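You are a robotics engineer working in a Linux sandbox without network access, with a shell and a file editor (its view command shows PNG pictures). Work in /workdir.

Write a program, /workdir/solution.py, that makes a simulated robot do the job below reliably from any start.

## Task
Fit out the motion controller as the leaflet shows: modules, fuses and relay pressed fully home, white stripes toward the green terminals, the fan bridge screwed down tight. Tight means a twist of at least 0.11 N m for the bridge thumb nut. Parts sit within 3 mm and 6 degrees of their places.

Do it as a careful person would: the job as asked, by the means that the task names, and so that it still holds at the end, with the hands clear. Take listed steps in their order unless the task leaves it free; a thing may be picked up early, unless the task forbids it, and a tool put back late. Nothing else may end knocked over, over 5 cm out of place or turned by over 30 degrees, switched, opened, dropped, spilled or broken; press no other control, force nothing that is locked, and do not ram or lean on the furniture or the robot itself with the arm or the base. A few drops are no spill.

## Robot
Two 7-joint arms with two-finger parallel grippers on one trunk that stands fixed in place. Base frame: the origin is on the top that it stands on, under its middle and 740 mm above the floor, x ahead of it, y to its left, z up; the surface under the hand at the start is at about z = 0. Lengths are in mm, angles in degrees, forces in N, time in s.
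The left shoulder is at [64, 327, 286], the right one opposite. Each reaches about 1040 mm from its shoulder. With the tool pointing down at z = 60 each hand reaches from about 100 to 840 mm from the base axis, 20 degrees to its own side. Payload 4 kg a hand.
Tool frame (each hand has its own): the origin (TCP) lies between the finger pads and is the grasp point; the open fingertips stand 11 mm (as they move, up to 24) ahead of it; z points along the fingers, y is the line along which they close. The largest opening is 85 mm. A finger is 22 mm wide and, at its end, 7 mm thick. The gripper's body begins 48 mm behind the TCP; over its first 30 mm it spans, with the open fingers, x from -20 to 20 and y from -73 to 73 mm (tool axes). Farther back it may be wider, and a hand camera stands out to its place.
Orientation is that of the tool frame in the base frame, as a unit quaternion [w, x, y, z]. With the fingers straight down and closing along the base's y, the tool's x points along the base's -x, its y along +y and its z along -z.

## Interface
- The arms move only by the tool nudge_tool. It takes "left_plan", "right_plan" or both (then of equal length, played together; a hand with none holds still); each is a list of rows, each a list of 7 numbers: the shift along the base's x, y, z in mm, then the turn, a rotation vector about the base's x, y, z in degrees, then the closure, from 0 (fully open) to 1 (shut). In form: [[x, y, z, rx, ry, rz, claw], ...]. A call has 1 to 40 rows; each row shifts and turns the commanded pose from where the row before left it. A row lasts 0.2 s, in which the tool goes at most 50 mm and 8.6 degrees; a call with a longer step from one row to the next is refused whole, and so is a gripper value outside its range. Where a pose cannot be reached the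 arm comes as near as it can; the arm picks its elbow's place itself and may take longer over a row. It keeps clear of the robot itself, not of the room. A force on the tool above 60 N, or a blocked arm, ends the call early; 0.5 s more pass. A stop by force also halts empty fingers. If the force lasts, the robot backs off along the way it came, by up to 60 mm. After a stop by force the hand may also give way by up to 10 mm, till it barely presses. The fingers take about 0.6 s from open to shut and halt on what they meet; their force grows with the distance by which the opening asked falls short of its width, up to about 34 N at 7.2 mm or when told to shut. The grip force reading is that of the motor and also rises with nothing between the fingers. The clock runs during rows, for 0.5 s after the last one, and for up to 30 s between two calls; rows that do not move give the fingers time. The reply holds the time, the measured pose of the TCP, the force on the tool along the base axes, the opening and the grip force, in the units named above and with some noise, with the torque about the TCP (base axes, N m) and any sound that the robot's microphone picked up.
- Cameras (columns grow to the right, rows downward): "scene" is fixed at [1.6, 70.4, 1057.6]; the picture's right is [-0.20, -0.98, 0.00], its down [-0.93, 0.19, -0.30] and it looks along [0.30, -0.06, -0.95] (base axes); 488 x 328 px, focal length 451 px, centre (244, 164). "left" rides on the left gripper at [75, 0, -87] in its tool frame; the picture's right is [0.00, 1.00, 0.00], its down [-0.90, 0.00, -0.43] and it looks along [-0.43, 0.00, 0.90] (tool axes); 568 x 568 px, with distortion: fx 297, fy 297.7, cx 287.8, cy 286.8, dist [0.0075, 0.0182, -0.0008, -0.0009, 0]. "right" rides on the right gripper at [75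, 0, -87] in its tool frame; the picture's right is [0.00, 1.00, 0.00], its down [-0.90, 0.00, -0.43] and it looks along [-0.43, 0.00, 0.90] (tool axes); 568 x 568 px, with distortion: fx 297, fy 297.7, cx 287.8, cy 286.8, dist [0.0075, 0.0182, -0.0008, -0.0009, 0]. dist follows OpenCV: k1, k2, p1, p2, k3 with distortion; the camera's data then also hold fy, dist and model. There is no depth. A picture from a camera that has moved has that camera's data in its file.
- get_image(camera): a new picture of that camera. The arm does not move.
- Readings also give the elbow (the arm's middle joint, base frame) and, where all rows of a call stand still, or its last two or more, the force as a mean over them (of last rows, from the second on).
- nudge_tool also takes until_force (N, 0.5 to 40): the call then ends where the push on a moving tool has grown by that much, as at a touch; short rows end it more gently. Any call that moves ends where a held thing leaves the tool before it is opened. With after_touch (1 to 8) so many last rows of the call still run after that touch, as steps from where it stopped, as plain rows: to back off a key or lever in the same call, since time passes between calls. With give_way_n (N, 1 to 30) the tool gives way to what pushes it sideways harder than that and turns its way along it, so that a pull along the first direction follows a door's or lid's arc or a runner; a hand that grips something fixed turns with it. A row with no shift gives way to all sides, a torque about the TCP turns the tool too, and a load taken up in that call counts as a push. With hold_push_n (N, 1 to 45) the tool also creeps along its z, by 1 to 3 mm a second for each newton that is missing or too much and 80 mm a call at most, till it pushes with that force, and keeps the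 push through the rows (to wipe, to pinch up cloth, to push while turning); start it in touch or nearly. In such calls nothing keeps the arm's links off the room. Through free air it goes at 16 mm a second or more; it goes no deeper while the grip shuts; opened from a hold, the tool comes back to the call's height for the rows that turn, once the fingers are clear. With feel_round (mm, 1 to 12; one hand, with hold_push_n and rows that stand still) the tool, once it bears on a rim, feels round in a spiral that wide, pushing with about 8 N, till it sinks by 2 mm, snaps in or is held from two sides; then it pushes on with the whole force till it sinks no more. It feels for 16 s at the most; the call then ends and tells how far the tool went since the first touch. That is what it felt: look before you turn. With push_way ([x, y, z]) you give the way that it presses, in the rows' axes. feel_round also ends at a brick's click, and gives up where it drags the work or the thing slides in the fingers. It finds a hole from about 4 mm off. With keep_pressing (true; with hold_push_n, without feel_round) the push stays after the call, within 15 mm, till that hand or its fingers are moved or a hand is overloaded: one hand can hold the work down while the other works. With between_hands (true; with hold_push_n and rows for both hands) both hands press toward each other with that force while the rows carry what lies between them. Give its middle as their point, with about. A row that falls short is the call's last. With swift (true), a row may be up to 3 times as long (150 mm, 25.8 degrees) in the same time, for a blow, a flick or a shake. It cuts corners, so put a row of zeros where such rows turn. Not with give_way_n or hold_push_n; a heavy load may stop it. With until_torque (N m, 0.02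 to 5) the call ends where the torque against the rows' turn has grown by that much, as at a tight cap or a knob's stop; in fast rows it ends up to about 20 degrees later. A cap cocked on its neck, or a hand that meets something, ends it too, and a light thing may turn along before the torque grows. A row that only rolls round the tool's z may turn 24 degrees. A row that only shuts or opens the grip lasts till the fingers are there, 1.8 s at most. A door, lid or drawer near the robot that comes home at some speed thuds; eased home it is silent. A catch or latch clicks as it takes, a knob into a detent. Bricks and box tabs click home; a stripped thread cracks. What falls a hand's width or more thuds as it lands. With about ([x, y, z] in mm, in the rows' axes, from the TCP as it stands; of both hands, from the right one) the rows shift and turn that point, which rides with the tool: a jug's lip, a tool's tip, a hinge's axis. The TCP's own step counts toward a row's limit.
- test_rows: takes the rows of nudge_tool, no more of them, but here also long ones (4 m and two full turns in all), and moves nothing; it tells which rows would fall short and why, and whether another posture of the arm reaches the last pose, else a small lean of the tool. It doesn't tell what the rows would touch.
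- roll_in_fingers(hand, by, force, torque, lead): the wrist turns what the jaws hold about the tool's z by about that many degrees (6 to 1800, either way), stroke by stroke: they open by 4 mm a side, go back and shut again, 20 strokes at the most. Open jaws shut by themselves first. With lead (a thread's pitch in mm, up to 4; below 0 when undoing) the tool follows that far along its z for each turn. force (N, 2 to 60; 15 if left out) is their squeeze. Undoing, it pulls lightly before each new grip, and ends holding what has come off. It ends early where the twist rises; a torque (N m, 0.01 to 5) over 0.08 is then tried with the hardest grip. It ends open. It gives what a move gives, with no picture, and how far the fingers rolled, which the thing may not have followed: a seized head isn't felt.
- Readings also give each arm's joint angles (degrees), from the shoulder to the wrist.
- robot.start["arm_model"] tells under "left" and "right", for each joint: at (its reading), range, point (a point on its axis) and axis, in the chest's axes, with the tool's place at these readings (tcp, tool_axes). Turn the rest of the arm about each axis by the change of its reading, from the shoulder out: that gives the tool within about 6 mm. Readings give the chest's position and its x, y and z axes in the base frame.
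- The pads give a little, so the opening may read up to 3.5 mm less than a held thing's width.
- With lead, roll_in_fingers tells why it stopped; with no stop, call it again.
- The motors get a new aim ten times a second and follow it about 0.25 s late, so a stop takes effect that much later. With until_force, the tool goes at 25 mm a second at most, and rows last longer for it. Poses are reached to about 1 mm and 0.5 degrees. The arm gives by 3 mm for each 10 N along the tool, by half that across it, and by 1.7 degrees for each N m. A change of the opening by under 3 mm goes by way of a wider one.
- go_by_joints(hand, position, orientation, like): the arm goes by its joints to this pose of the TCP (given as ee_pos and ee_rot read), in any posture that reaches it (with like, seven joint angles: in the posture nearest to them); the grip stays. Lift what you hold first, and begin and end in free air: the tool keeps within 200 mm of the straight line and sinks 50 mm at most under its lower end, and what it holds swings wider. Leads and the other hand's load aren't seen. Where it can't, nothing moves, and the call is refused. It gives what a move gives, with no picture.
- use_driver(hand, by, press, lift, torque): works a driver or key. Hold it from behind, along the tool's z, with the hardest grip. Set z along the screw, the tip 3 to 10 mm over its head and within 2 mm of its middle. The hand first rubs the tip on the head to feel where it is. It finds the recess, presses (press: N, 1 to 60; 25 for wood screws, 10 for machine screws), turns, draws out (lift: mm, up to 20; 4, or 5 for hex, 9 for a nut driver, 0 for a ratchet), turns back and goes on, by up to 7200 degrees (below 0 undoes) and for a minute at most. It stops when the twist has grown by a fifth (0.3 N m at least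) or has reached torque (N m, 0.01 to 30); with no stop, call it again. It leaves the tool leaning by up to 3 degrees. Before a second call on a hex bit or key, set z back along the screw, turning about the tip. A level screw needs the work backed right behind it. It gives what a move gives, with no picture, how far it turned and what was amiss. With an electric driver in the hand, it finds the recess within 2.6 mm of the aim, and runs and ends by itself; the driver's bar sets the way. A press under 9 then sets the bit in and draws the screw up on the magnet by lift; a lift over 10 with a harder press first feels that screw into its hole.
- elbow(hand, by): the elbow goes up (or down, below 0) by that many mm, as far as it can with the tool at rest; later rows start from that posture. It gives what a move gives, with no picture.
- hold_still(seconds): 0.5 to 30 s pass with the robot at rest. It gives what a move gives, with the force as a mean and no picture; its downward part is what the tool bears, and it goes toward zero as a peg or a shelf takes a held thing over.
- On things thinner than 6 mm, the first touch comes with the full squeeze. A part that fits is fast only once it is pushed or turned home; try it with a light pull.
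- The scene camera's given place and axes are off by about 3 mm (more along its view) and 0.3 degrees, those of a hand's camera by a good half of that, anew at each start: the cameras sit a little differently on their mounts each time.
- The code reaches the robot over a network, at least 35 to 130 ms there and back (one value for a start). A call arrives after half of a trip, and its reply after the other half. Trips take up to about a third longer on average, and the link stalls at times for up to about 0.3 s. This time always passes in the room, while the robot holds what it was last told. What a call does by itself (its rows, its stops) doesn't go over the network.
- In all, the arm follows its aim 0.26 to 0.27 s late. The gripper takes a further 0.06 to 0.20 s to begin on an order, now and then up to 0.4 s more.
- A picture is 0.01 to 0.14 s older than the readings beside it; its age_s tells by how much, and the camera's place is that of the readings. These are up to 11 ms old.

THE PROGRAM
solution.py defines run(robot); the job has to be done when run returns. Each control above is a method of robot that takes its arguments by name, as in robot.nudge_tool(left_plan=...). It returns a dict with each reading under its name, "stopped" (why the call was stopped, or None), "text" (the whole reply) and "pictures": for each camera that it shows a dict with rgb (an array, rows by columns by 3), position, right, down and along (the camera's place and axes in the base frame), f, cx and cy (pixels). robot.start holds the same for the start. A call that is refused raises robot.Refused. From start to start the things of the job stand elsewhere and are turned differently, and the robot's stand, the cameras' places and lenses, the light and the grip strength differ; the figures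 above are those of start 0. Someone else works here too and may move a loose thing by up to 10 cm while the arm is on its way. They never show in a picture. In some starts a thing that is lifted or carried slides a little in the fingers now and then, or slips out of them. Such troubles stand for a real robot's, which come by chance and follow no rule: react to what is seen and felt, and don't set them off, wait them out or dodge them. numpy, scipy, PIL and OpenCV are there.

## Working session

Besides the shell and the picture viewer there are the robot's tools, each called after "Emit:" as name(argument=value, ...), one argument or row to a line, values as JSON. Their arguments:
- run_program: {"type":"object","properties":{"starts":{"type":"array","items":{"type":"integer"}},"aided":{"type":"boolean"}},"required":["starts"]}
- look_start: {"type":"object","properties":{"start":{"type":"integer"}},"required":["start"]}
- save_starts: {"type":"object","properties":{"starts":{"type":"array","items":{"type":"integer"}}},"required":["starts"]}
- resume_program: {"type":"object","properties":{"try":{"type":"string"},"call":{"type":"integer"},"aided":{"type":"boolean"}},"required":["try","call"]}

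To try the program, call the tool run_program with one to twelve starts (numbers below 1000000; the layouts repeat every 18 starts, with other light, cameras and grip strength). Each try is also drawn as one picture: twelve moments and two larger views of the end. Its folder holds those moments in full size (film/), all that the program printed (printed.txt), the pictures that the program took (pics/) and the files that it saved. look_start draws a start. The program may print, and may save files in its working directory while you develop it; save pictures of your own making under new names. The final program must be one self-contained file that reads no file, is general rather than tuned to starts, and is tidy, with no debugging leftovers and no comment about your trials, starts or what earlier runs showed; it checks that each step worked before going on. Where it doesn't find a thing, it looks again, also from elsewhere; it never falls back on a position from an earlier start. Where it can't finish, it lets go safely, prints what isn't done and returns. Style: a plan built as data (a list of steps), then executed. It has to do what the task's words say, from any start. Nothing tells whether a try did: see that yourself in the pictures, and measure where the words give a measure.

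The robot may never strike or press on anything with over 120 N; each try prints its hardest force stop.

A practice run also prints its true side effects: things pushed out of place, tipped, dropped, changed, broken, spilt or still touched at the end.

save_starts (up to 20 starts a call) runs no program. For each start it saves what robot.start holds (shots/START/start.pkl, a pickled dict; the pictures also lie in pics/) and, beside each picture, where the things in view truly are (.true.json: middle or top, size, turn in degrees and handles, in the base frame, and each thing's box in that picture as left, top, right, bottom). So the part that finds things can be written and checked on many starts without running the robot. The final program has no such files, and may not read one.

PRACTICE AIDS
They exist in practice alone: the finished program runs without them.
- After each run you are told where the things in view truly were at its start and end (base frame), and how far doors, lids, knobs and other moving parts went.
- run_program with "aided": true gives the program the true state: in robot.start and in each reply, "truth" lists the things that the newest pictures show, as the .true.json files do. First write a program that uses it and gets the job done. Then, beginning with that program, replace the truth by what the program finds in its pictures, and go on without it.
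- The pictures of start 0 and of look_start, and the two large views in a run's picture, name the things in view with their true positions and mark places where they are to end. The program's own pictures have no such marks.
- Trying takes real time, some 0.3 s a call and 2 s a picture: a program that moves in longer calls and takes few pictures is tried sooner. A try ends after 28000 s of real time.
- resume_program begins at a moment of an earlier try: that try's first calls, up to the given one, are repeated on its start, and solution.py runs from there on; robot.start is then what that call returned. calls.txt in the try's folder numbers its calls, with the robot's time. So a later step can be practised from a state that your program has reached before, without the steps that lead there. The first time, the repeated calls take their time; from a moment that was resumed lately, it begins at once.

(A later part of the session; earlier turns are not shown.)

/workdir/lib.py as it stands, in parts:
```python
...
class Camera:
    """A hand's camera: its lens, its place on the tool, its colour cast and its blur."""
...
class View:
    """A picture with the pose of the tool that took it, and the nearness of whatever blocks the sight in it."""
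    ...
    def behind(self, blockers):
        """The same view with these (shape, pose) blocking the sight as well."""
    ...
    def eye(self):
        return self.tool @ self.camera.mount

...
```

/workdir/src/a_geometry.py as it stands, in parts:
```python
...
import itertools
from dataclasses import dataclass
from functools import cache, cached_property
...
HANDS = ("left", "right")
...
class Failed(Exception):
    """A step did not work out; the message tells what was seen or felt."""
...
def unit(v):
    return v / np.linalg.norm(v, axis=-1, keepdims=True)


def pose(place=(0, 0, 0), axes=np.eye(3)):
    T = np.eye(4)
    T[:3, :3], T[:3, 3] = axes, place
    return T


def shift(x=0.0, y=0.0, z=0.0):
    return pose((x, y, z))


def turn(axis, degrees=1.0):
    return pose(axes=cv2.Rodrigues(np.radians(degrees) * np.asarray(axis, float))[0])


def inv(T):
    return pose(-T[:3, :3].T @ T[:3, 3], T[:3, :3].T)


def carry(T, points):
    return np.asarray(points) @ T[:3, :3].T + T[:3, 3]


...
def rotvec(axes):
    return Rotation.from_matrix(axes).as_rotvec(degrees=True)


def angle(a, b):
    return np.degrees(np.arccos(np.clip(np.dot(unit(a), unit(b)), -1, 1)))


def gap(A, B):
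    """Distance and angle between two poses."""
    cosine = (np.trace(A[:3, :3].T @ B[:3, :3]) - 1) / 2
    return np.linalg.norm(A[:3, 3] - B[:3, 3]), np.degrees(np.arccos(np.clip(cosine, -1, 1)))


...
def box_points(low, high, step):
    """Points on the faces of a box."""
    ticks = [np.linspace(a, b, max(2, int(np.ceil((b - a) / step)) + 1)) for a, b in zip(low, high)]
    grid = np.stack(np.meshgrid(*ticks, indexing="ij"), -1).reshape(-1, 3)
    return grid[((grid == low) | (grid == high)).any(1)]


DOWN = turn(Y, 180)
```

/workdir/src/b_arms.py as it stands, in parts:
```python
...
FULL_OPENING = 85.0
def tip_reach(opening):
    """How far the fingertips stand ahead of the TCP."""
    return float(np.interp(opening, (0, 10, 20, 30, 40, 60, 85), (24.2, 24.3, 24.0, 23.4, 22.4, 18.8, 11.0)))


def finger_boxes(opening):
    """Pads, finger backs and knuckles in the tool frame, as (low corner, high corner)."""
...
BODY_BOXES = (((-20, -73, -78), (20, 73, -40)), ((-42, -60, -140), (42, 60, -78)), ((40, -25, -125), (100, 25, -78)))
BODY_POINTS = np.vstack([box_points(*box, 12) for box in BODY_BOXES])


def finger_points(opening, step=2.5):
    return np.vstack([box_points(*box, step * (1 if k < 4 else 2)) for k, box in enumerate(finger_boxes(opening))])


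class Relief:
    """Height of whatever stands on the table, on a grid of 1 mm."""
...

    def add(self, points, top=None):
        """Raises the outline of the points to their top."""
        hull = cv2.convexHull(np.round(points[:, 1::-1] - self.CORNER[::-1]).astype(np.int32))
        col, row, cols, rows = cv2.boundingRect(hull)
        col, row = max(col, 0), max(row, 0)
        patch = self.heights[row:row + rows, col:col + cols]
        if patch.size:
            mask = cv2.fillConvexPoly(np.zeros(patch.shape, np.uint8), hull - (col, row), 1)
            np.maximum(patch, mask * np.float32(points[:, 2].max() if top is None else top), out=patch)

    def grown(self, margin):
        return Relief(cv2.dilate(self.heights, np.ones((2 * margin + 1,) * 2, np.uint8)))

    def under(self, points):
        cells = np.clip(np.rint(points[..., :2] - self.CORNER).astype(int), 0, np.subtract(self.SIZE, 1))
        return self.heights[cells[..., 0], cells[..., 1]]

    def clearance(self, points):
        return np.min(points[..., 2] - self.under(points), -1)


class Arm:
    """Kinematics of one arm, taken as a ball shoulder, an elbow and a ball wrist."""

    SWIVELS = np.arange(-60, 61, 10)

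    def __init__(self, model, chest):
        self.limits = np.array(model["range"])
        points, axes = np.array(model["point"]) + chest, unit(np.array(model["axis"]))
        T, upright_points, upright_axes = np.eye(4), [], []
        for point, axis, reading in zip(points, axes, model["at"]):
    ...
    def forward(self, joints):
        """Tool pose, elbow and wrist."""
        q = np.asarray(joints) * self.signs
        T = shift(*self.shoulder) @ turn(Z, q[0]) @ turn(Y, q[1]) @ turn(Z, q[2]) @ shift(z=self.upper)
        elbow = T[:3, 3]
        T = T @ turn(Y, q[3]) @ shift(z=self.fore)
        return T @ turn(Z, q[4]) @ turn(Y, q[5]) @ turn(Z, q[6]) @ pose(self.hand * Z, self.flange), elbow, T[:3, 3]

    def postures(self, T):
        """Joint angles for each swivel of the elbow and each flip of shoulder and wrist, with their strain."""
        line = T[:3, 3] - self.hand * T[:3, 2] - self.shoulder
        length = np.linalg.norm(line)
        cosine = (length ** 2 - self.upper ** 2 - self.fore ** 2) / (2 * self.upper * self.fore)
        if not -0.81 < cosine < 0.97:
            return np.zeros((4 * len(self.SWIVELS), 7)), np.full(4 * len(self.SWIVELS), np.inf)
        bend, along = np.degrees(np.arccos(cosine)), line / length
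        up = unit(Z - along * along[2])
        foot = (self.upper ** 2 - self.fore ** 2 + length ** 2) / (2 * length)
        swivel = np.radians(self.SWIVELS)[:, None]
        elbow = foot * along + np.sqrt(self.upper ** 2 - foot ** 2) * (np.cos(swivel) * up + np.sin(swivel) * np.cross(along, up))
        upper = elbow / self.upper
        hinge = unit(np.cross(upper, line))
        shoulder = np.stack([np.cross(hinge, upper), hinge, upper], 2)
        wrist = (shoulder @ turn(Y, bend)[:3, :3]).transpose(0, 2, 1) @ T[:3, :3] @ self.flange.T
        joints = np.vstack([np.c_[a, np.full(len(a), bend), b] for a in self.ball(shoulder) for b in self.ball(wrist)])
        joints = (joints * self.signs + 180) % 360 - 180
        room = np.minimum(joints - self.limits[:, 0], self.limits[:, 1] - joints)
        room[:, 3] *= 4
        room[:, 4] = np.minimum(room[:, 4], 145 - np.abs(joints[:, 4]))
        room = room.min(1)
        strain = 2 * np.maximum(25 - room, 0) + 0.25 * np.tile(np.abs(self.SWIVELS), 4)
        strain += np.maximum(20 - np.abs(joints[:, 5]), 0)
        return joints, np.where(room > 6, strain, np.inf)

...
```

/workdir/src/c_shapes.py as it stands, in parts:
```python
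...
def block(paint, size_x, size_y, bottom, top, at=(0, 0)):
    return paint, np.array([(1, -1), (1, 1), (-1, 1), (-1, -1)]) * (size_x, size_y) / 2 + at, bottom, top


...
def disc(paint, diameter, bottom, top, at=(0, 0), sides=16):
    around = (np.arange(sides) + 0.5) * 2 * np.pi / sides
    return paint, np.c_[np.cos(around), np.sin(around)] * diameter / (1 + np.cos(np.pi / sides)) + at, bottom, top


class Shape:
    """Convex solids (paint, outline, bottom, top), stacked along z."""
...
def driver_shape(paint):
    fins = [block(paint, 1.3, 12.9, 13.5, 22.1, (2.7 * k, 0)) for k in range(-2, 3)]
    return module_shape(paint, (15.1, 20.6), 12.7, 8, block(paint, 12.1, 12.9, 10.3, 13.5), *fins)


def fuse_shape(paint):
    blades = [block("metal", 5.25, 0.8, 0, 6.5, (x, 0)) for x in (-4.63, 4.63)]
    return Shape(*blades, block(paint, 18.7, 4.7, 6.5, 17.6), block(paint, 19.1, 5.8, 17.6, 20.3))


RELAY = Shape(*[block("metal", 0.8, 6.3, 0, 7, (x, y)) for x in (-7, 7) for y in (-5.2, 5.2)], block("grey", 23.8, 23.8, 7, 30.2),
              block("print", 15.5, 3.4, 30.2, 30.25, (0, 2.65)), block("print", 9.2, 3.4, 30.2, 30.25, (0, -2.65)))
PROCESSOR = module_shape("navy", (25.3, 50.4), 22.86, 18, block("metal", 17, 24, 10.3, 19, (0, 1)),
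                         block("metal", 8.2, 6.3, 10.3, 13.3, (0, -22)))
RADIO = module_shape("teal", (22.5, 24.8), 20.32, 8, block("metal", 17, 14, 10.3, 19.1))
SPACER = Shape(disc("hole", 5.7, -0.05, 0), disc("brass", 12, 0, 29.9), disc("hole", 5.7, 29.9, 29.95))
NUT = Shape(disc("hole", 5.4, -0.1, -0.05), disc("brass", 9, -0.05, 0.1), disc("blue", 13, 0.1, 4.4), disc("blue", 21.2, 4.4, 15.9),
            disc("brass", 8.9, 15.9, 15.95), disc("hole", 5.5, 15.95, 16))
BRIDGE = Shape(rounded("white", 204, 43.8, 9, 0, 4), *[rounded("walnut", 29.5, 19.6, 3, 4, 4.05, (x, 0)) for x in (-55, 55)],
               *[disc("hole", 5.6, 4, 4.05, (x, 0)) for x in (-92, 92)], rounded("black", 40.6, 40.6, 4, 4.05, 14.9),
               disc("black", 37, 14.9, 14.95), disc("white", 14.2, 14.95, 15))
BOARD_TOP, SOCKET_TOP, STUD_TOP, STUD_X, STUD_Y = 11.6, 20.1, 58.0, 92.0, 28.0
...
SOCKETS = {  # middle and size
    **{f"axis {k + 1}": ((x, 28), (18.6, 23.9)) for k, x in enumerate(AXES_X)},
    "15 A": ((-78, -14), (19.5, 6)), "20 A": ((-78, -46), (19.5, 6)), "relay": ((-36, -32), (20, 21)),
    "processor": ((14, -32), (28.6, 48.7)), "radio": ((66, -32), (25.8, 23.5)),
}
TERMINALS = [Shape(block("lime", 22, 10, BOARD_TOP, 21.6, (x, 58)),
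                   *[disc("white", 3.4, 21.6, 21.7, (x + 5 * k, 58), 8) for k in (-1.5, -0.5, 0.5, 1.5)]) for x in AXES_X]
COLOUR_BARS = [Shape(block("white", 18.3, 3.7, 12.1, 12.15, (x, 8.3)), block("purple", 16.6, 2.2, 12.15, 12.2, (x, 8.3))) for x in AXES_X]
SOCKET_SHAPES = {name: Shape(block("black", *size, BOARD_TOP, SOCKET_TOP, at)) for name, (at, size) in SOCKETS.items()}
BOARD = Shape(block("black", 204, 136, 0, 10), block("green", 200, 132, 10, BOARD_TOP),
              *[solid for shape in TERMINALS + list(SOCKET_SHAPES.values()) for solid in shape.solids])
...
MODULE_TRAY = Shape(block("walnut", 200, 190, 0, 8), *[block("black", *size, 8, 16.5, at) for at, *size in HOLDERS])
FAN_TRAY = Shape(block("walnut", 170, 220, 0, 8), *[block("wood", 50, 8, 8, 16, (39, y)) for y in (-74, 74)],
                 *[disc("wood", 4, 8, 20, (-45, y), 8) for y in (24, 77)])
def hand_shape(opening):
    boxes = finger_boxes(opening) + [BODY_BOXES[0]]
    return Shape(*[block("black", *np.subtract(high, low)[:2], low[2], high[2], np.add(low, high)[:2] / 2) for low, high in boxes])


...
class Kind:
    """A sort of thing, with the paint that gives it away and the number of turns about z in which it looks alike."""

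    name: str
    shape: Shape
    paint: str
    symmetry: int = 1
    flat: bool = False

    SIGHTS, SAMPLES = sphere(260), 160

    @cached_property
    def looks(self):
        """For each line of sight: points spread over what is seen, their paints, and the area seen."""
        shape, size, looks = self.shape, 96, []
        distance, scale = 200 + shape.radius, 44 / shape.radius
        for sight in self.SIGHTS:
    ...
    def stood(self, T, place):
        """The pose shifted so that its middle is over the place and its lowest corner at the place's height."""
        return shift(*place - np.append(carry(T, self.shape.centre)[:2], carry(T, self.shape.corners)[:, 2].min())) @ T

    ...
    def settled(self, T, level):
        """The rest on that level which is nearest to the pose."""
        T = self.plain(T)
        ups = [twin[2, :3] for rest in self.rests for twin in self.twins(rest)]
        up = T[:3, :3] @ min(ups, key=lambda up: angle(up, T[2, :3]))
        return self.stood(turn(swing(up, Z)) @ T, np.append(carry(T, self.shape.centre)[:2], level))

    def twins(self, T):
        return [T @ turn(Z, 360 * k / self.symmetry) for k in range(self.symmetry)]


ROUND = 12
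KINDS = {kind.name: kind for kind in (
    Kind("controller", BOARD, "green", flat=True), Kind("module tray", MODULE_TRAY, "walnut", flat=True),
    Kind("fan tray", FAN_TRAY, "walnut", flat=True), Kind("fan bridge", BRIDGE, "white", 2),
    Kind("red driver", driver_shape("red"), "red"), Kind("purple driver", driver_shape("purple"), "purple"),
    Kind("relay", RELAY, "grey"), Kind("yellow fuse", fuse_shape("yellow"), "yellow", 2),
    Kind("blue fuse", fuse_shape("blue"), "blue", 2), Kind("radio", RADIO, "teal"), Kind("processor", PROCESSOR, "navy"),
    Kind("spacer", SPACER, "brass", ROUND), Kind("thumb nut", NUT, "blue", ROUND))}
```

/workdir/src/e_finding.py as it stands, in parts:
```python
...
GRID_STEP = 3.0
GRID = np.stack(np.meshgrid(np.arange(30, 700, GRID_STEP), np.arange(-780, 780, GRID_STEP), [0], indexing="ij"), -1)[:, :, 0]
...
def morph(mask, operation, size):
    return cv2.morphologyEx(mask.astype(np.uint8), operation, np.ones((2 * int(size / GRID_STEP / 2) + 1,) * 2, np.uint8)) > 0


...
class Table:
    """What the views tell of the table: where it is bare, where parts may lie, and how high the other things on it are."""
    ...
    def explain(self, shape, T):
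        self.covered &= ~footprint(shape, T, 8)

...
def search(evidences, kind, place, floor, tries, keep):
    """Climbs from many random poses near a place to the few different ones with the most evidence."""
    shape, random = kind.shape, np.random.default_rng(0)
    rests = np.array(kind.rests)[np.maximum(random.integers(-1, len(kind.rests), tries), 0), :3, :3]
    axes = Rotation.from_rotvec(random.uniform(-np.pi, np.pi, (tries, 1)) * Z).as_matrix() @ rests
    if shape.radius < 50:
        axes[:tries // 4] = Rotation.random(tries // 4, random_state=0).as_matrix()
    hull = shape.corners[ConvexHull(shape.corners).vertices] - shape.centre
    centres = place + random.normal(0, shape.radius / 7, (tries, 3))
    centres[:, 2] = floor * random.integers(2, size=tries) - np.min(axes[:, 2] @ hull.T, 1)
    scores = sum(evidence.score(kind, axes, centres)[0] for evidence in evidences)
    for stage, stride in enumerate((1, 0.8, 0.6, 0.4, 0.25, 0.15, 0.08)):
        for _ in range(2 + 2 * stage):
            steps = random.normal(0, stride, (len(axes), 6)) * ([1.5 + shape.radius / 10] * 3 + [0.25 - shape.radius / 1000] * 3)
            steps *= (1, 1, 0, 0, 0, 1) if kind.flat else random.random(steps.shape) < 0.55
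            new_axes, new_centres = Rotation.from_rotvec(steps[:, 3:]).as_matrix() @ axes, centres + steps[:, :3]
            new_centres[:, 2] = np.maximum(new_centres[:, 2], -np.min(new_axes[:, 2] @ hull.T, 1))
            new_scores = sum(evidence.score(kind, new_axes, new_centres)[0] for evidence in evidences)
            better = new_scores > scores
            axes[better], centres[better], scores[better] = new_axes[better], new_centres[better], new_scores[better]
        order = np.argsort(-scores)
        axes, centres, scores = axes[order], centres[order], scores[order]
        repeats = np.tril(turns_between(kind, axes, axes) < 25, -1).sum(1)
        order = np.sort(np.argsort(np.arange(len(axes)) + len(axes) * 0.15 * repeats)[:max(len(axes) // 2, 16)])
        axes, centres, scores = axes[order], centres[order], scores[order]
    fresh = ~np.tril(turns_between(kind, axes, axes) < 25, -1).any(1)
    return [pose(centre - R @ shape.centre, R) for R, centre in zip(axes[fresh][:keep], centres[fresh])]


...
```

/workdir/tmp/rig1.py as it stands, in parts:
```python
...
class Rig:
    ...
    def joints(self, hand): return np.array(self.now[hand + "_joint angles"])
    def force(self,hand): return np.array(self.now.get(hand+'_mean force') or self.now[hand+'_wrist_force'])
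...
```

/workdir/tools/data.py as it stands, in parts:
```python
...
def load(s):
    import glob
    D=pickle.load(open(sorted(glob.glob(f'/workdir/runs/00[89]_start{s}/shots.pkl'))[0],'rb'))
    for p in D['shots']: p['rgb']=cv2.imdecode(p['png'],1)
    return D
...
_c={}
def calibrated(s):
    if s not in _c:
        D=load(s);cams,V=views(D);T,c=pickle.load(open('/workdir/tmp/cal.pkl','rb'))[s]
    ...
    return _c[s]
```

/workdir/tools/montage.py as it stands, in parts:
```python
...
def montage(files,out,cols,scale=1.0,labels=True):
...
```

View /workdir/tmp/m.png

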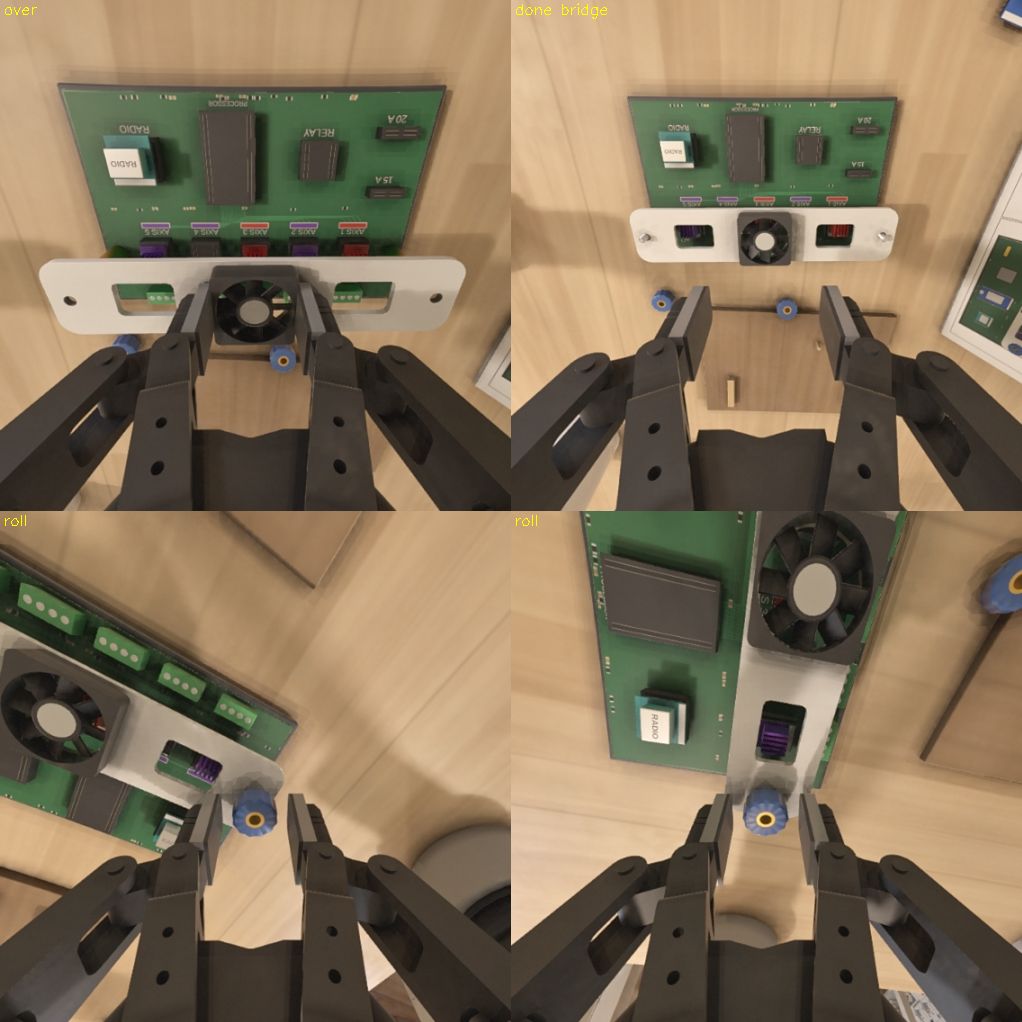

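```bash
cd /workdir
python3 - <<'E'
p='src/c_shapes.py';s=open(p).read()
s=s.replace('''    """A sort of thing, with the paint that gives it away and the number of turns about z in which it looks alike."""

    name: str
    shape: Shape
    paint: str
    symmetry: int = 1
    flat: bool = False
''','''    """A sort of thing."""

    name: str
    shape: Shape
    paint: str  # the one that gives it away
    symmetry: int = 1  # the number of turns about z in which it looks alike
    tips: float = None  # height of the fingertips on it when it is fitted; any grasp will do if there is none
    flat: bool = False
''')
a=s.index('KINDS = {')
s=s[:a]+'''KINDS = {kind.name: kind for kind in (
    Kind("controller", BOARD, "green", flat=True),
    Kind("module tray", MODULE_TRAY, "walnut", flat=True),
    Kind("fan tray", FAN_TRAY, "walnut", flat=True),
    Kind("red driver", driver_shape("red"), "red", tips=12),
    Kind("purple driver", driver_shape("purple"), "purple", tips=12),
    Kind("relay", RELAY, "grey", tips=16),
    Kind("yellow fuse", fuse_shape("yellow"), "yellow", 2),
    Kind("blue fuse", fuse_shape("blue"), "blue", 2),
    Kind("radio", RADIO, "teal", tips=11.6),
    Kind("processor", PROCESSOR, "navy", tips=11.6),
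    Kind("spacer", SPACER, "brass", ROUND, tips=17),
    Kind("fan bridge", BRIDGE, "white", 2, tips=5.8),
    Kind("thumb nut", NUT, "blue", ROUND, tips=6))}
'''
s=s.replace('''BOARD = Shape(block("black", 204''','''MARKS = TERMINALS + COLOUR_BARS + list(SOCKET_SHAPES.values())
STUDS = Shape(*[disc("metal", 5, BOARD_TOP, STUD_TOP, (x, STUD_Y), 8) for x in (-STUD_X, STUD_X)])
BOARD = Shape(block("black", 204''')
open(p,'w').write(s)

p='src/b_arms.py';s=open(p).read()
s=s.replace('''BODY_POINTS = np.vstack([box_points(*box, 12) for box in BODY_BOXES])


def finger_points(opening, step=2.5):
    return np.vstack([box_points(*box, step * (1 if k < 4 else 2)) for k, box in enumerate(finger_boxes(opening))])
''','''BODY_POINTS = np.vstack([box_points(*box, 12) for box in BODY_BOXES] + [box_points((-48, -48, -360), (48, 48, -140), 24)])


@cache
def finger_points(opening):
    return np.vstack([box_points(*box, 4 if k < 4 else 6) for k, box in enumerate(finger_boxes(opening))])
''')
s=s.replace('''    def add(self, points, top=None):
        """Raises the outline of the points to their top."""
        hull = cv2.convexHull(np.round(points[:, 1::-1] - self.CORNER[::-1]).astype(np.int32))
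        col, row, cols, rows = cv2.boundingRect(hull)
        col, row = max(col, 0), max(row, 0)
        patch = self.heights[row:row + rows, col:col + cols]
        if patch.size:
            mask = cv2.fillConvexPoly(np.zeros(patch.shape, np.uint8), hull - (col, row), 1)
            np.maximum(patch, mask * np.float32(points[:, 2].max() if top is None else top), out=patch)
''','''    def add(self, shape, T):
        """Raises the outline of each of the shape's solids to its top."""
        for _, outline, *levels in shape.solids:
            points = carry(T, [(*corner, level) for corner in outline for level in levels])
            hull = cv2.convexHull(np.round(points[:, 1::-1] - self.CORNER[::-1]).astype(np.int32))
            col, row, cols, rows = np.maximum(cv2.boundingRect(hull), 0)
            patch = self.heights[row:row + rows, col:col + cols]
            if patch.size:
                mask = cv2.fillConvexPoly(np.zeros(patch.shape, np.uint8), np.int32(hull - (col, row)), 1)
                np.maximum(patch, mask * np.float32(points[:, 2].max()), out=patch)
''')
s=s.replace('''        strain += np.maximum(20 - np.abs(joints[:, 5]), 0)
''','''        strain += np.maximum(20 - np.abs(joints[:, 5]), 0) + 2 * max(42 - bend, 0)
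''')
s=s.replace('''class Arm:
''','''class Room:
    """What a hand keeps clear of: closely with its fingers, more widely with its body."""

    def __init__(self, relief):
        self.tight, self.wide = relief.grown(2), relief.grown(8)

    def cost(self, T, opening):
        """Grows as the hand comes near to things; infinite where it does not fit."""
        body = self.wide.clearance(carry(T, BODY_POINTS))
        fits = body > 4 and self.tight.clearance(carry(T, finger_points(round(opening)))) > 0
        return 120 / body if fits else np.inf

    def headroom(self, T, load=np.zeros((1, 3))):
        """The least height of the open hand and its load over what is under them."""
        return self.wide.clearance(carry(T, np.vstack([BODY_POINTS, finger_points(0)[::3], finger_points(85)[::3], load])))


class Arm:
''')
open(p,'w').write(s)

p='src/e_finding.py';s=open(p).read()
s=s.replace('''    centres[:, 2] = floor * random.integers(2, size=tries) - np.min(axes[:, 2] @ hull.T, 1)
''','''    centres[:, 2] = floor * random.integers(2, size=tries) - np.min(axes[:, 2] @ hull.T, 1)
    centres[::3, 2] = centres[::3, 2] if kind.flat else np.maximum(centres[::3, 2], place[2])
''')
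open(p,'w').write(s)
E
cat > src/f_world.py <<'E'


# ---------------------------------------------------------------- what stands where

WALL_X = 680
ROBOT_BODY = Shape(block("black", 110, 90, 0, 1100, (5, 0)), *[disc("black", 130, 0, 420, (60, y)) for y in (-330, 330)])


@dataclass(eq=False)
class Thing:
    kind: Kind
    pose: np.ndarray
    exact: bool = False  # seen from close by
    fitted: bool = False
    misses: list = field(default_factory=list)  # (hand, tool pose) of tries at it that came to nothing

    @property
    def centre(self):
        return carry(self.pose, self.kind.shape.centre)


class World:
    """The things that have been found, and the table under them."""

    def __init__(self):
        self.things, self.table, self.board = [], None, None

    @property
    def loose(self):
        return [thing for thing in self.things if not thing.kind.flat and not thing.fitted]

    def shapes(self, but=None):
        return [(thing.kind.shape, thing.pose) for thing in self.things if thing is not but]

    def on_board(self):
        return [(STUDS, self.board.pose)] + [(thing.kind.shape, thing.pose) for thing in self.things if thing.fitted]

    def move_board(self, T):
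        change = T @ inv(self.board.pose)
        for thing in self.things:
            if thing.fitted or thing is self.board:
                thing.pose = change @ thing.pose

    def chance(self):
        """How likely each place on the table is to hold something that belongs to the job."""
        if self.board is None:
            return self.table.top * (GRID[..., 0] < 500)
        near = np.clip((750 - np.linalg.norm(GRID - self.board.centre, axis=2)) / 300, 0.05, 1)
        return near * self.table.top * ~(self.table.bulky & self.furnished)

    @property
    def furnished(self):
        return sum(thing.kind.flat for thing in self.things) == 3

    def ground(self):
        """What parts may lie on."""
        relief = Relief()
        for thing in self.things:
            if thing.kind.flat or thing.fitted:
                relief.add(thing.kind.shape, thing.pose)
        return relief

    def relief(self, but=None):
        relief = Relief()
        if self.table:
            step = int(GRID_STEP)
            heights = self.table.heights().repeat(step, 0).repeat(step, 1)
            row, col = (GRID[0, 0, :2] - Relief.CORNER).astype(int) - 1
            relief.heights[row:row + heights.shape[0], col:col + heights.shape[1]] = heights
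        relief.heights[WALL_X - Relief.CORNER[0]:] = 2000
        for shape, T in [(ROBOT_BODY, np.eye(4))] + self.shapes(but) + (self.on_board() if self.board else []):
            relief.add(shape, T)
        return relief

    def free_spots(self, thing, count=6):
        """Bare places with room round them where the thing may be put down, the handiest first."""
        bare = self.table.top & ~morph(self.table.covered, cv2.MORPH_OPEN, 12) & (self.relief(thing).grown(2).under(GRID) == 0)
        room = cv2.distanceTransform(np.pad(bare, 1).astype(np.uint8), cv2.DIST_L2, 5)[1:-1, 1:-1] * GRID_STEP
        way = np.linalg.norm(GRID - thing.centre, axis=2) + np.linalg.norm(GRID - self.board.centre, axis=2)
        worth = np.minimum(room, 100) - 0.06 * way - 0.25 * np.maximum(np.abs(GRID[..., 0] - 350) - 70, 0)
        worth[room < thing.kind.shape.radius + 16] = -np.inf
        spots = []
        while len(spots) < count and np.isfinite(worth.max()):
            spots.append(GRID[np.unravel_index(worth.argmax(), worth.shape)])
            worth[np.linalg.norm(GRID - spots[-1], axis=2) < 70] = -np.inf
        return spots
E
cat > src/g_routes.py <<'E'


# ---------------------------------------------------------------- grasps, and routes from where a part lies to its seat

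PAD_HALF_WIDTH, STEEPEST, LIFT = 11, 68, 90


def flanks(shape, step=0.8):
    """Points on the upright faces of a shape, with their normals and the areas that they stand for."""
    points, normals, areas = [], [], []
    for _, outline, bottom, top in shape.solids:
        for a, b in zip(outline, np.roll(outline, -1, 0)):
            length = np.linalg.norm(b - a)
            shares = [(np.arange(n) + 0.5) / n for n in (int(length / step) + 1, int((top - bottom) / step) + 1)]
            face = [(*(a + along * (b - a)), bottom + up * (top - bottom)) for along, up in itertools.product(*shares)]
            points += face
            normals += [np.cross((*(b - a) / length, 0), Z)] * len(face)
            areas += [length * (top - bottom) / len(face)] * len(face)
    return np.array(points), np.array(normals), np.array(areas)


class Grasps:
    """Ways to pinch a kind of thing, the best first: tool poses in its frame. Those of a family have the same axes."""

    def __init__(self, kind, from_above):
        shape, rows = kind.shape, []
        points, normals, areas = flanks(shape)
        spins = (90,) if kind.symmetry == ROUND else (90, 0)
        for family, (spin, lean) in enumerate(itertools.product(spins, (0,) if from_above else range(0, 360, 10))):
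            axes = (turn(Z, spin) @ turn(Y, lean) @ DOWN)[:3, :3]
            faces = np.abs(normals @ axes[:, 1]) > 0.3
            across, aside, deep = ((points[faces] - shape.centre) @ axes).T
            depths = [shape.centre[2] - kind.tips] if from_above else np.arange(deep.min() + 3, min(deep.max() + 2, deep.min() + 30))
            for offset, depth in itertools.product((0,) if from_above else range(-9, 10, 3), depths):
                margin = np.minimum(PAD_HALF_WIDTH - np.abs(across - offset), depth - deep)
                half = np.max(np.abs(aside), where=margin > -1.2, initial=0)
                area = min(np.sum(areas[faces], where=(margin > 0.5) & (side * aside > half - 0.35)) for side in (-1, 1))
                opening = 2 * (half if from_above else np.abs(aside).max()) + 8
                if area > 6 and opening < FULL_OPENING:
                    tool = pose(shape.centre, axes) @ shift(offset, 0, depth - tip_reach(2 * half))
                    cost = 70 / np.sqrt(area) + 0.15 * abs(offset) + 3 * (spin == 0)
                    rows += [(cost, 2 * family + k, tool @ turn(Z, 180 * k), 2 * half, opening) for k in (0, 1)]
        rows.sort(key=lambda row: row[0])
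        self.costs, self.families, self.tools, self.widths, self.openings = (np.array(column) for column in zip(*rows))

    def fingertips(self, chosen):
        """Points on what the ends of the fingers sweep as they close, in the tool frame."""
        across, out, back = np.array([(x, y, z) for x in np.linspace(-1, 1, 7) for y in np.linspace(0, 1, 4)
                                      for z in (0, 6, 12) if z == 0 or abs(x) == 1]).T
        inner, outer = self.widths[chosen, None] / 2, self.openings[chosen, None] / 2 + 7.5
        reach = np.array([tip_reach(width) for width in self.widths[chosen]])[:, None]
        finger = np.stack(np.broadcast_arrays(across * PAD_HALF_WIDTH, inner + out * (outer - inner), reach - back), 2)
        return np.concatenate([finger, finger * (1, -1, 1)], 1)


grasps_for = cache(Grasps)


def raised(T, height):
    """A tool pose taken up by so much, square to the line along which the fingers close."""
    return shift(*height * unit(Z - T[:3, 1] * T[2, 1])) @ T


@dataclass
class Leg:
    """One hand carries a part from its start to a target."""

    cost: float
    hand: "Hand"
    start: np.ndarray
    target: np.ndarray
    grasp: np.ndarray  # the tool's pose in the part's frame
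    width: float
    opening: float
    last: bool  # the target is the part's seat


class Router:
    """Plans how a part gets to its seat: at once, or by way of being put down in handier poses."""

    def __init__(self, world, hands, thing, seat):
        self.hands, self.thing, self.kind, self.seat = hands, thing, thing.kind, seat
        self.room, self.spots, self.strains = Room(world.relief(thing)), world.free_spots(thing), {}

    def first_leg(self, sure):
        """Unless the part's pose is sure, it is put down flat first where that can be done."""
        for stops in (0, 1, 2, 3) if sure else (1, 0, 2, 3):
            leg = self.route(self.thing.pose, stops)
            if leg:
                return leg
        raise Failed("no hand can get hold of it where it lies")

    def route(self, T, stops):
        """The first leg, with the cost of all, of a route with so many stops on the table."""
        grasps = grasps_for(self.kind, stops == 0 and self.kind.tips is not None)
        starts = self.kind.twins(T)
        picks = np.array([self.costs(grasps, start, 0.4, np.ones(len(grasps.costs), bool)) for start in starts])
        cheapest = picks.min(0) + grasps.costs

        def leg_to(target, extra=0):
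            costs = cheapest + self.costs(grasps, target, 0.4 if stops else 2, np.isfinite(cheapest).any(0)) + extra
            hand, k = np.unravel_index(costs.argmin(), costs.shape)
            return Leg(costs[hand, k], self.hands[hand], starts[picks[:, hand, k].argmin()], target,
                       grasps.tools[k], grasps.widths[k], grasps.openings[k], stops == 0)

        if np.isinf(cheapest).all():
            return None
        if stops == 0:
            legs = [leg_to(target) for target in self.kind.twins(self.seat)]
        else:
            legs = self.legs_with_stop(leg_to, stops)
        return min((leg for leg in legs if np.isfinite(leg.cost)), key=lambda leg: leg.cost, default=None)

    def legs_with_stop(self, leg_to, stops):
        legs, fair = [], 70 * (stops + 1)
        for spot in self.spots:
            places = [shift(*spot) @ turn(Z, yaw) for yaw in range(0, 360, 30)]
            ways = [(leg_to(place @ release, extra), place @ rest) for rest, release, extra in self.releases(stops) for place in places]
            ways = sorted((way for way in ways if np.isfinite(way[0].cost)), key=lambda way: way[0].cost)
            for leg, rest in ways[:8 if stops == 1 else 2]:
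                onward = self.route(rest, stops - 1)
                if onward:
                    legs.append(replace(leg, cost=leg.cost + onward.cost))
            if any(leg.cost < fair for leg in legs):
                break
            fair += 15
        return legs

    def releases(self, stops):
        """Rests from which the seat may be reached in time, poses from which the part drops into them, and their cost."""
        for rest in self.kind.rests:
            tilt, steadiness = angle(rest[:3, 2], Z), self.kind.steadiness(rest)
            if steadiness > 10 and (self.kind.tips is None or tilt < 1 + 115 * (stops - 1)):
                yield rest, rest, 100 / steadiness
                for axis in (X, -X, Y, -Y) if tilt < 1 and steadiness > 25 else ():
                    yield rest, self.kind.stood(turn(axis, 12) @ rest, np.zeros(3)), 15

    def costs(self, grasps, T, margin, among):
        """For each hand and grasp, the cost of holding the part at that pose; infinite where it can't be done."""
        costs = np.full((len(self.hands), len(among)), np.inf)
        chosen = np.flatnonzero(among & (grasps.tools[:, :3, 2] @ T[2, :3] < -np.cos(np.radians(STEEPEST))))
        tools = T @ grasps.tools[chosen]
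        tips = grasps.fingertips(chosen) @ tools[:, :3, :3].transpose(0, 2, 1) + tools[:, None, :3, 3]
        chosen = chosen[self.room.tight.clearance(tips) > margin] if len(chosen) else chosen
        for family in np.unique(grasps.families[chosen]):
            members = chosen[grasps.families[chosen] == family]
            tool = T @ grasps.tools[members[0]]
            cost = self.room.cost(tool, grasps.openings[members[0]]) + 0.15 * angle(tool[:3, 2], -Z)
            if np.isfinite(cost):
                costs[:, members] = [[cost + self.strain(hand, tool)] for hand in self.hands]
        return costs

    def strain(self, hand, tool):
        key = hand.name, np.rint(tool[:3] * (10, 10, 10, 0.1)).astype(int).tobytes()
        if key not in self.strains:
            missed = sum(other is hand and np.all(np.less(gap(tool, T), (15, 15))) for other, T in self.thing.misses)
            self.strains[key] = hand.strain([raised(tool, LIFT), tool]) + 40 * missed
        return self.strains[key]
E
cat > src/h_hands.py <<'E'


# ---------------------------------------------------------------- the hands

STILL = [0.0] * 6


class Hand:
    """One arm with its gripper and camera: its latest readings and its moves."""

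    def __init__(self, robot, name):
        self.robot, self.name, self.side = robot, name, 1 if name == "left" else -1
        self.arm = Arm(robot.start["arm_model"][name], robot.start["chest position"])
        self.camera = Camera(robot.start["pictures"][name])
        self.claw, self.parked, self.snapped, self.stopped, self.text = 0.0, False, False, None, ""
        self.park = np.array([300, 560 * self.side, 320])
        self.read(robot.start)
        self.aim = self.tool

    def read(self, reply):
        w, *xyz = reply[self.name + "_ee_rot"]
        self.tool = pose(reply[self.name + "_ee_pos"], Rotation.from_quat([*xyz, w]).as_matrix())
        self.joints, self.width = np.array(reply[self.name + "_joint angles"]), reply[self.name + "_width"]

    def call(self, control, aim=None, **arguments):
        """Gives an order after which the tool is to be at aim, or wherever it comes to."""
        reply = control(**{name: value for name, value in arguments.items() if value is not None})
        self.read(reply)
        self.stopped, self.text = reply["stopped"], reply["text"]
        self.snapped |= "snap" in self.text
        self.aim = self.tool if self.stopped or aim is None else aim
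        if self.stopped and ("left the tool" in self.stopped or "blocked" in self.stopped or "60" in self.stopped):
            raise Failed(self.stopped)

    def nudge(self, rows, aim=None, **options):
        plan = [[*map(float, row), self.claw] for row in rows]
        self.call(self.robot.nudge_tool, aim, **{self.name + "_plan": plan}, **options)

    def move(self, T, step=45, touch=None):
        """Goes straight to a pose, by so much a row. With touch, it ends where it meets that force."""
        way, twist = T[:3, 3] - self.aim[:3, 3], rotvec(T[:3, :3] @ self.aim[:3, :3].T)
        count = min(int(max(np.linalg.norm(way) / step, np.linalg.norm(twist) / 8)) + 1, 39)
        self.nudge([np.r_[way, twist] / count] * count + [STILL], T, until_force=touch)

    def move_exactly(self, T):
        for _ in range(3):
            self.move(T)
            if np.all(np.less(gap(self.tool, T), (0.9, 0.6))):
                return
            self.aim = self.tool
        if np.any(np.greater(gap(self.tool, T), (2, 1.5))):
            raise Failed("the arm fell short of a pose")

    def set_opening(self, opening):
        """Takes effect with the next rows."""
        self.claw = float(np.clip(1 - opening / FULL_OPENING, 0, 1))

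    def grip(self, opening):
        self.set_opening(opening)
        self.nudge([STILL], self.aim)

    def push_down(self, force, rows=(STILL,) * 7, feel=None):
        """Pushes straight down during the rows; with feel, it feels round so widely for a hole."""
        self.nudge(rows, hold_push_n=force, push_way=[0, 0, -1], feel_round=feel)

    def look(self):
        rgb = self.robot.get_image(camera=self.name)["pictures"][self.name]["rgb"]
        return View(self.camera, rgb, self.tool).behind([(hand_shape(self.width), self.tool)])

    def strain(self, course):
        """The least strain of a course; infinite if it comes near to where the other hand is parked."""
        ends = carry(course[-1], [(0, 0, 0), (0, 0, -self.arm.hand)])
        other = self.park * (1, -1, 1) + [(0, 0, 0), (0, 0, self.arm.hand)]
        return self.arm.course(course)[1].min() if np.linalg.norm(ends[:, None] - other, axis=2).min() > 260 else np.inf

    def travel(self, courses, room, load):
        """Goes to the start of the best of the (cost, poses), in a posture that suits all its poses. Returns these."""
        ways = []
        for cost, course in courses:
            postures, strains = self.arm.course(course)
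            costs = cost + strains + 0.15 * np.abs(postures - self.joints).max(1)
            ways += [(costs[k], postures[k], course) for k in np.argsort(costs)[:4] if np.isfinite(costs[k])]
        for _, posture, course in sorted(ways, key=lambda way: way[0])[:30]:
            path = [self.arm.forward(joints)[0] for joints in np.linspace(self.joints, posture, 20)]
            heights = [room.headroom(T, load) for T in path]
            if min(heights) < min(20, heights[0] - 3, heights[-1] - 3):
                continue
            x, y, z, w = Rotation.from_matrix(course[0][:3, :3]).as_quat()
            try:
                self.call(self.robot.go_by_joints, course[0], hand=self.name, position=course[0][:3, 3].tolist(),
                          orientation=[w, x, y, z], like=posture.tolist())
            except self.robot.Refused:
                continue
            self.parked = False
            return course
        return None
E
sed -i 's/^from dataclasses import dataclass$/from dataclasses import dataclass, field, replace/' src/a_geometry.py; tools/build.sh
cat > tmp/t22.py <<'E'
import sys,time;sys.path.insert(0,'tools')
from data import *
import data,lib
class R: pass
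def seats(B):
    S={n:B@shift(*at,14) for n,(at,_) in SOCKETS.items()}
    return [('red driver',S['axis 1']),('purple driver',S['axis 2']),('red driver',S['axis 3']),('purple driver',S['axis 4']),('purple driver',S['axis 5']),('blue fuse',S['15 A']),('yellow fuse',S['20 A']),('relay',S['relay']),('radio',S['radio']),('processor',S['processor']),
      ('spacer',B@shift(-92,28,11.6)),('spacer',B@shift(92,28,11.6)),('fan bridge',B@shift(0,28,41.6)),('thumb nut',B@shift(-92,28,45.6)),('thumb nut',B@shift(92,28,45.6))]
def tl(T): return round(angle(T[:3,2],-Z)*np.sign(T[2,0]+1e-9))
for s in map(int,sys.argv[1:]):
    truth,V,B=calibrated(s);r=R();r.start=pickle.load(open(f'shots/{s}/start.pkl','rb'));hands=[Hand(r,h) for h in HANDS]
    W=World();W.table=Table([v for v in V if v.tag=='survey']);data._c.clear();del V
    W.things=[Thing(KINDS[n],T) for n,T in pickle.load(open(f'tmp/exact{s}.pkl','rb'))];W.board=W.things[0]
    for t in W.things: W.table.explain(t.kind.shape,t.pose)
    out=[]
    for n,S in seats(B):
        c=[t for t in W.loose if t.kind.name==n]
        if not c: continue
        t=c[0];t0=time.time();txt=''
        for k in range(5):
            tilt=angle(t.pose[:3,2],Z);sure=min(abs(angle(q[:3,2],Z)-tilt) for q in t.kind.rests)<3 or n=='fan bridge'
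            try: leg=Router(W,hands,t,S).first_leg(sure)
            except Failed as e: txt+=' FAIL';break
            txt+=f" {leg.hand.name[0]}T{tilt:.0f}[{tl(leg.start@leg.grasp)},{tl(leg.target@leg.grasp)}]c{leg.cost:.0f}"
            if leg.last: break
            t.pose=t.kind.settled(leg.target,0);txt+=f"@{t.centre[0]:.0f},{t.centre[1]:.0f}"
        t.pose=S;t.fitted=True
        if k or 'FAIL' in txt or 'fuse' in n or leg.cost>60: out.append(f"{n}:{txt} {time.time()-t0:.0f}s")
    print(s,'; '.join(out),flush=True)
E
export OMP_NUM_THREADS=1; (timeout 560 python3 tmp/t22.py 0 2 3 4 5 6 > tmp/a.txt 2>&1 &); timeout 560 python3 tmp/t22.py 9 10 12 13 16 17 > tmp/b.txt 2>&1; sleep 15; cat tmp/a.txt tmp/b.txt
```

```text
0 purple driver: lT0[-30,-30]c44@318,501 lT0[0,0]c14 8s; blue fuse: rT87[57,-30]c48 4s; yellow fuse: lT87[-37,50]c43 3s; relay: lT0[-20,-20]c31@282,492 lT0[0,0]c13 9s; thumb nut: rT17[7,-10]c52@321,-363 rT0[0,0]c32 9s
2 blue fuse: lT87[-3,-3]c68@390,294 rT87[57,-30]c50 4s; yellow fuse: FAIL 1s; relay: lT90[0,0]c49@420,294 lT90[-30,60]c39@417,294 lT0[0,0]c8 5s; thumb nut: rT179[-30,60]c106@390,-561 rT90[-40,50]c53@390,-561 rT0[0,0]c14 13s
3 red driver: rT180[-20,52]c95@420,303 lT108[-38,58]c65@420,303 lT0[0,0]c10 9s; blue fuse: lT87[-3,-3]c66@420,303 rT87[57,-30]c45 4s; yellow fuse: rT87[17,17]c70@285,351 rT87[57,-30]c44 5s; relay: lT68[12,-10]c62@420,303 lT90[-30,60]c46@420,303 lT0[0,0]c8 5s; processor: rT21[21,0]c26@282,294 rT0[0,0]c11 13s; spacer: lT179[-29,60]c104@180,-150 lT90[50,-40]c57@180,-150 lT0[0,0]c15 11s
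4 blue fuse: lT87[-3,-3]c57@390,192 lT87[57,-30]c40 4s; yellow fuse: lT87[-37,50]c41 1s; spacer: rT179[49,-40]c102@348,192 rT90[-30,60]c51@348,192 rT0[0,0]c15 12s
5 red driver: lT0[-20,-20]c64@282,444 lT0[0,0]c55 7s; blue fuse: lT87[-7,-7]c92@273,444 lT87[67,-20]c69 7s; yellow fuse: lT87[57,-30]c55 0s; processor: lT4[-13,-10]c30@333,444 lT0[0,0]c14 8s; spacer: lT179[50,-40]c125@420,72 rT90[-30,60]c68@408,438 lT0[0,0]c15 10s; fan bridge: rT4[-13,-10]c31@315,-453 rT0[0,0]c14 6s
6 purple driver: rT108[-38,58]c85@378,294 lT0[0,0]c13 1s; blue fuse: lT87[-27,60]c46 0s; yellow fuse: rT1[61,-29]c77@345,294 rT89[49,-40]c35 5s; spacer: lT179[-31,60]c108@441,-99 rT90[-40,50]c61@441,-99 lT0[0,0]c15 9s; spacer: rT179[-29,60]c93@447,-126 rT90[-30,60]c51@447,-126 lT0[0,0]c15 9s; thumb nut: rT0[0,0]c31@447,-126 lT0[0,0]c14 9s
9 purple driver: rT97[-7,-7]c89@378,291 rT97[57,-40]c65@378,291 lT0[0,0]c13 12s; blue fuse: lT87[-37,50]c44 4s; yellow fuse: rT87[-37,50]c43 4s; relay: lT7[-3,-10]c22@378,291 lT0[0,0]c9 11s; radio: rT180[-20,53]c112@291,294 lT107[-37,58]c75@294,294 rT0[0,0]c11 10s; thumb nut: rT179[-40,50]c106@387,-564 rT90[-40,50]c54@387,-564 rT0[0,0]c14 15s
10 purple driver: lT0[-30,-30]c75@282,441 lT0[0,0]c49 7s; purple driver: lT180[-20,52]c100@420,444 lT108[-38,58]c62@417,444 lT0[0,0]c12 6s; blue fuse: FAIL 1s; yellow fuse: rT87[47,-40]c74 0s; spacer: rT179[60,-30]c96@492,-402 lT90[60,-30]c55@420,-411 rT0[0,0]c15 20s; spacer: lT179[61,-30]c102@168,12 rT90[-30,60]c65@168,12 lT0[0,0]c15 15s
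12 purple driver: rT108[-38,58]c85@348,342 lT0[0,0]c22 1s; blue fuse: lT87[-7,-7]c65@369,342 rT87[57,-30]c44 4s; yellow fuse: FAIL 1s; relay: rT90[10,10]c63@282,342 rT90[60,-30]c48@354,342 lT0[0,0]c11 7s; spacer: lT179[59,-30]c125@168,-84 lT90[-30,60]c62@168,-84 lT0[0,0]c15 11s; spacer: lT179[60,-30]c97@171,-165 lT90[50,-40]c56@168,-162 lT0[0,0]c15 9s; thumb nut: rT0[-10,-10]c33@366,-537 rT0[0,0]c14 8s
13 red driver: lT0[0,0]c38@420,540 lT0[0,0]c17 11s; red driver: lT0[-10,-10]c27@384,555 lT0[0,0]c10 8s; purple driver: lT0[-30,-30]c56@252,516 lT0[0,0]c27 4s; blue fuse: lT87[-3,-3]c68@486,510 rT87[57,-30]c50 10s; yellow fuse: lT87[47,-40]c56 1s; radio: lT180[-20,53]c105@420,495 lT107[-37,58]c69@417,495 lT0[0,0]c10 5s; spacer: lT179[-30,60]c100@450,-393 rT90[-30,60]c55@450,-393 rT0[0,0]c15 8s
16 red driver: lT0[-10,-10]c34@411,585 lT0[0,0]c17 7s; purple driver: lT0[-30,-30]c37@420,579 lT0[0,0]c12 7s; blue fuse: rT87[3,3]c61@507,-87 rT87[67,-20]c42 9s; yellow fuse: lT87[-3,-3]c66@375,543 lT87[57,-30]c45 3s; relay: lT90[40,40]c90@420,597 lT90[50,-40]c54@399,540 lT0[0,0]c18 5s; spacer: rT179[-40,50]c110@396,33 lT90[-40,50]c63@396,33 rT0[0,0]c15 10s
17 purple driver: lT0[-20,-20]c46@282,471 lT0[0,0]c28 7s; purple driver: lT97[-37,60]c68@444,387 lT0[0,0]c12 2s; blue fuse: lT87[57,-30]c47 1s; yellow fuse: FAIL 1s; spacer: lT179[-30,60]c113@393,390 rT90[-30,60]c57@393,390 lT0[0,0]c15 11s
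```

```bash
cd /workdir; cat > tmp/t23.py <<'E'
import sys,time;sys.path.insert(0,'tools')
from data import *
import data,lib
ims=[];labs=[]
for s,n,k in [(2,'yellow fuse',0),(10,'blue fuse',0),(12,'yellow fuse',0),(17,'yellow fuse',0),(0,'purple driver',0),(0,'relay',0),(5,'red driver',0),(5,'fan bridge',0),(13,'red driver',0),(16,'red driver',0),(6,'thumb nut',0),(12,'thumb nut',0)]:
    truth,V,B=calibrated(s)
    W=World();W.table=Table([v for v in V if v.tag=='survey']);data._c.clear();del V
    W.things=[Thing(KINDS[n],T) for n,T in pickle.load(open(f'tmp/exact{s}.pkl','rb'))];W.board=W.things[0]
    for t in W.things: W.table.explain(t.kind.shape,t.pose)
    c=[t for t in W.loose if t.kind.name==n]
    ims.append([])
    R=W.relief();t=c[k]
    r=60 if 'fuse' in n else 120
    g=np.stack(np.meshgrid(np.linspace(r,-r,250),np.linspace(r,-r,250),[0],indexing='ij'),-1)[:,:,0]+t.centre
    im=cv2.applyColorMap(np.uint8(np.sqrt(np.clip(R.under(g)/150,0,1))*255),cv2.COLORMAP_TURBO)
    for t in c: cv2.circle(im,tuple(np.int32(125-(t.centre-c[k].centre)[1::-1]*125/r)),2,(255,255,255),-1)
    ims[-1]=im;labs.append(f'{s} {n} {c[k].centre[:2].round()}')
montage(ims,'tmp/m.png',4,1,labs)
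E
OMP_NUM_THREADS=1 python3 tmp/t23.py
```

```text
(no output)
```

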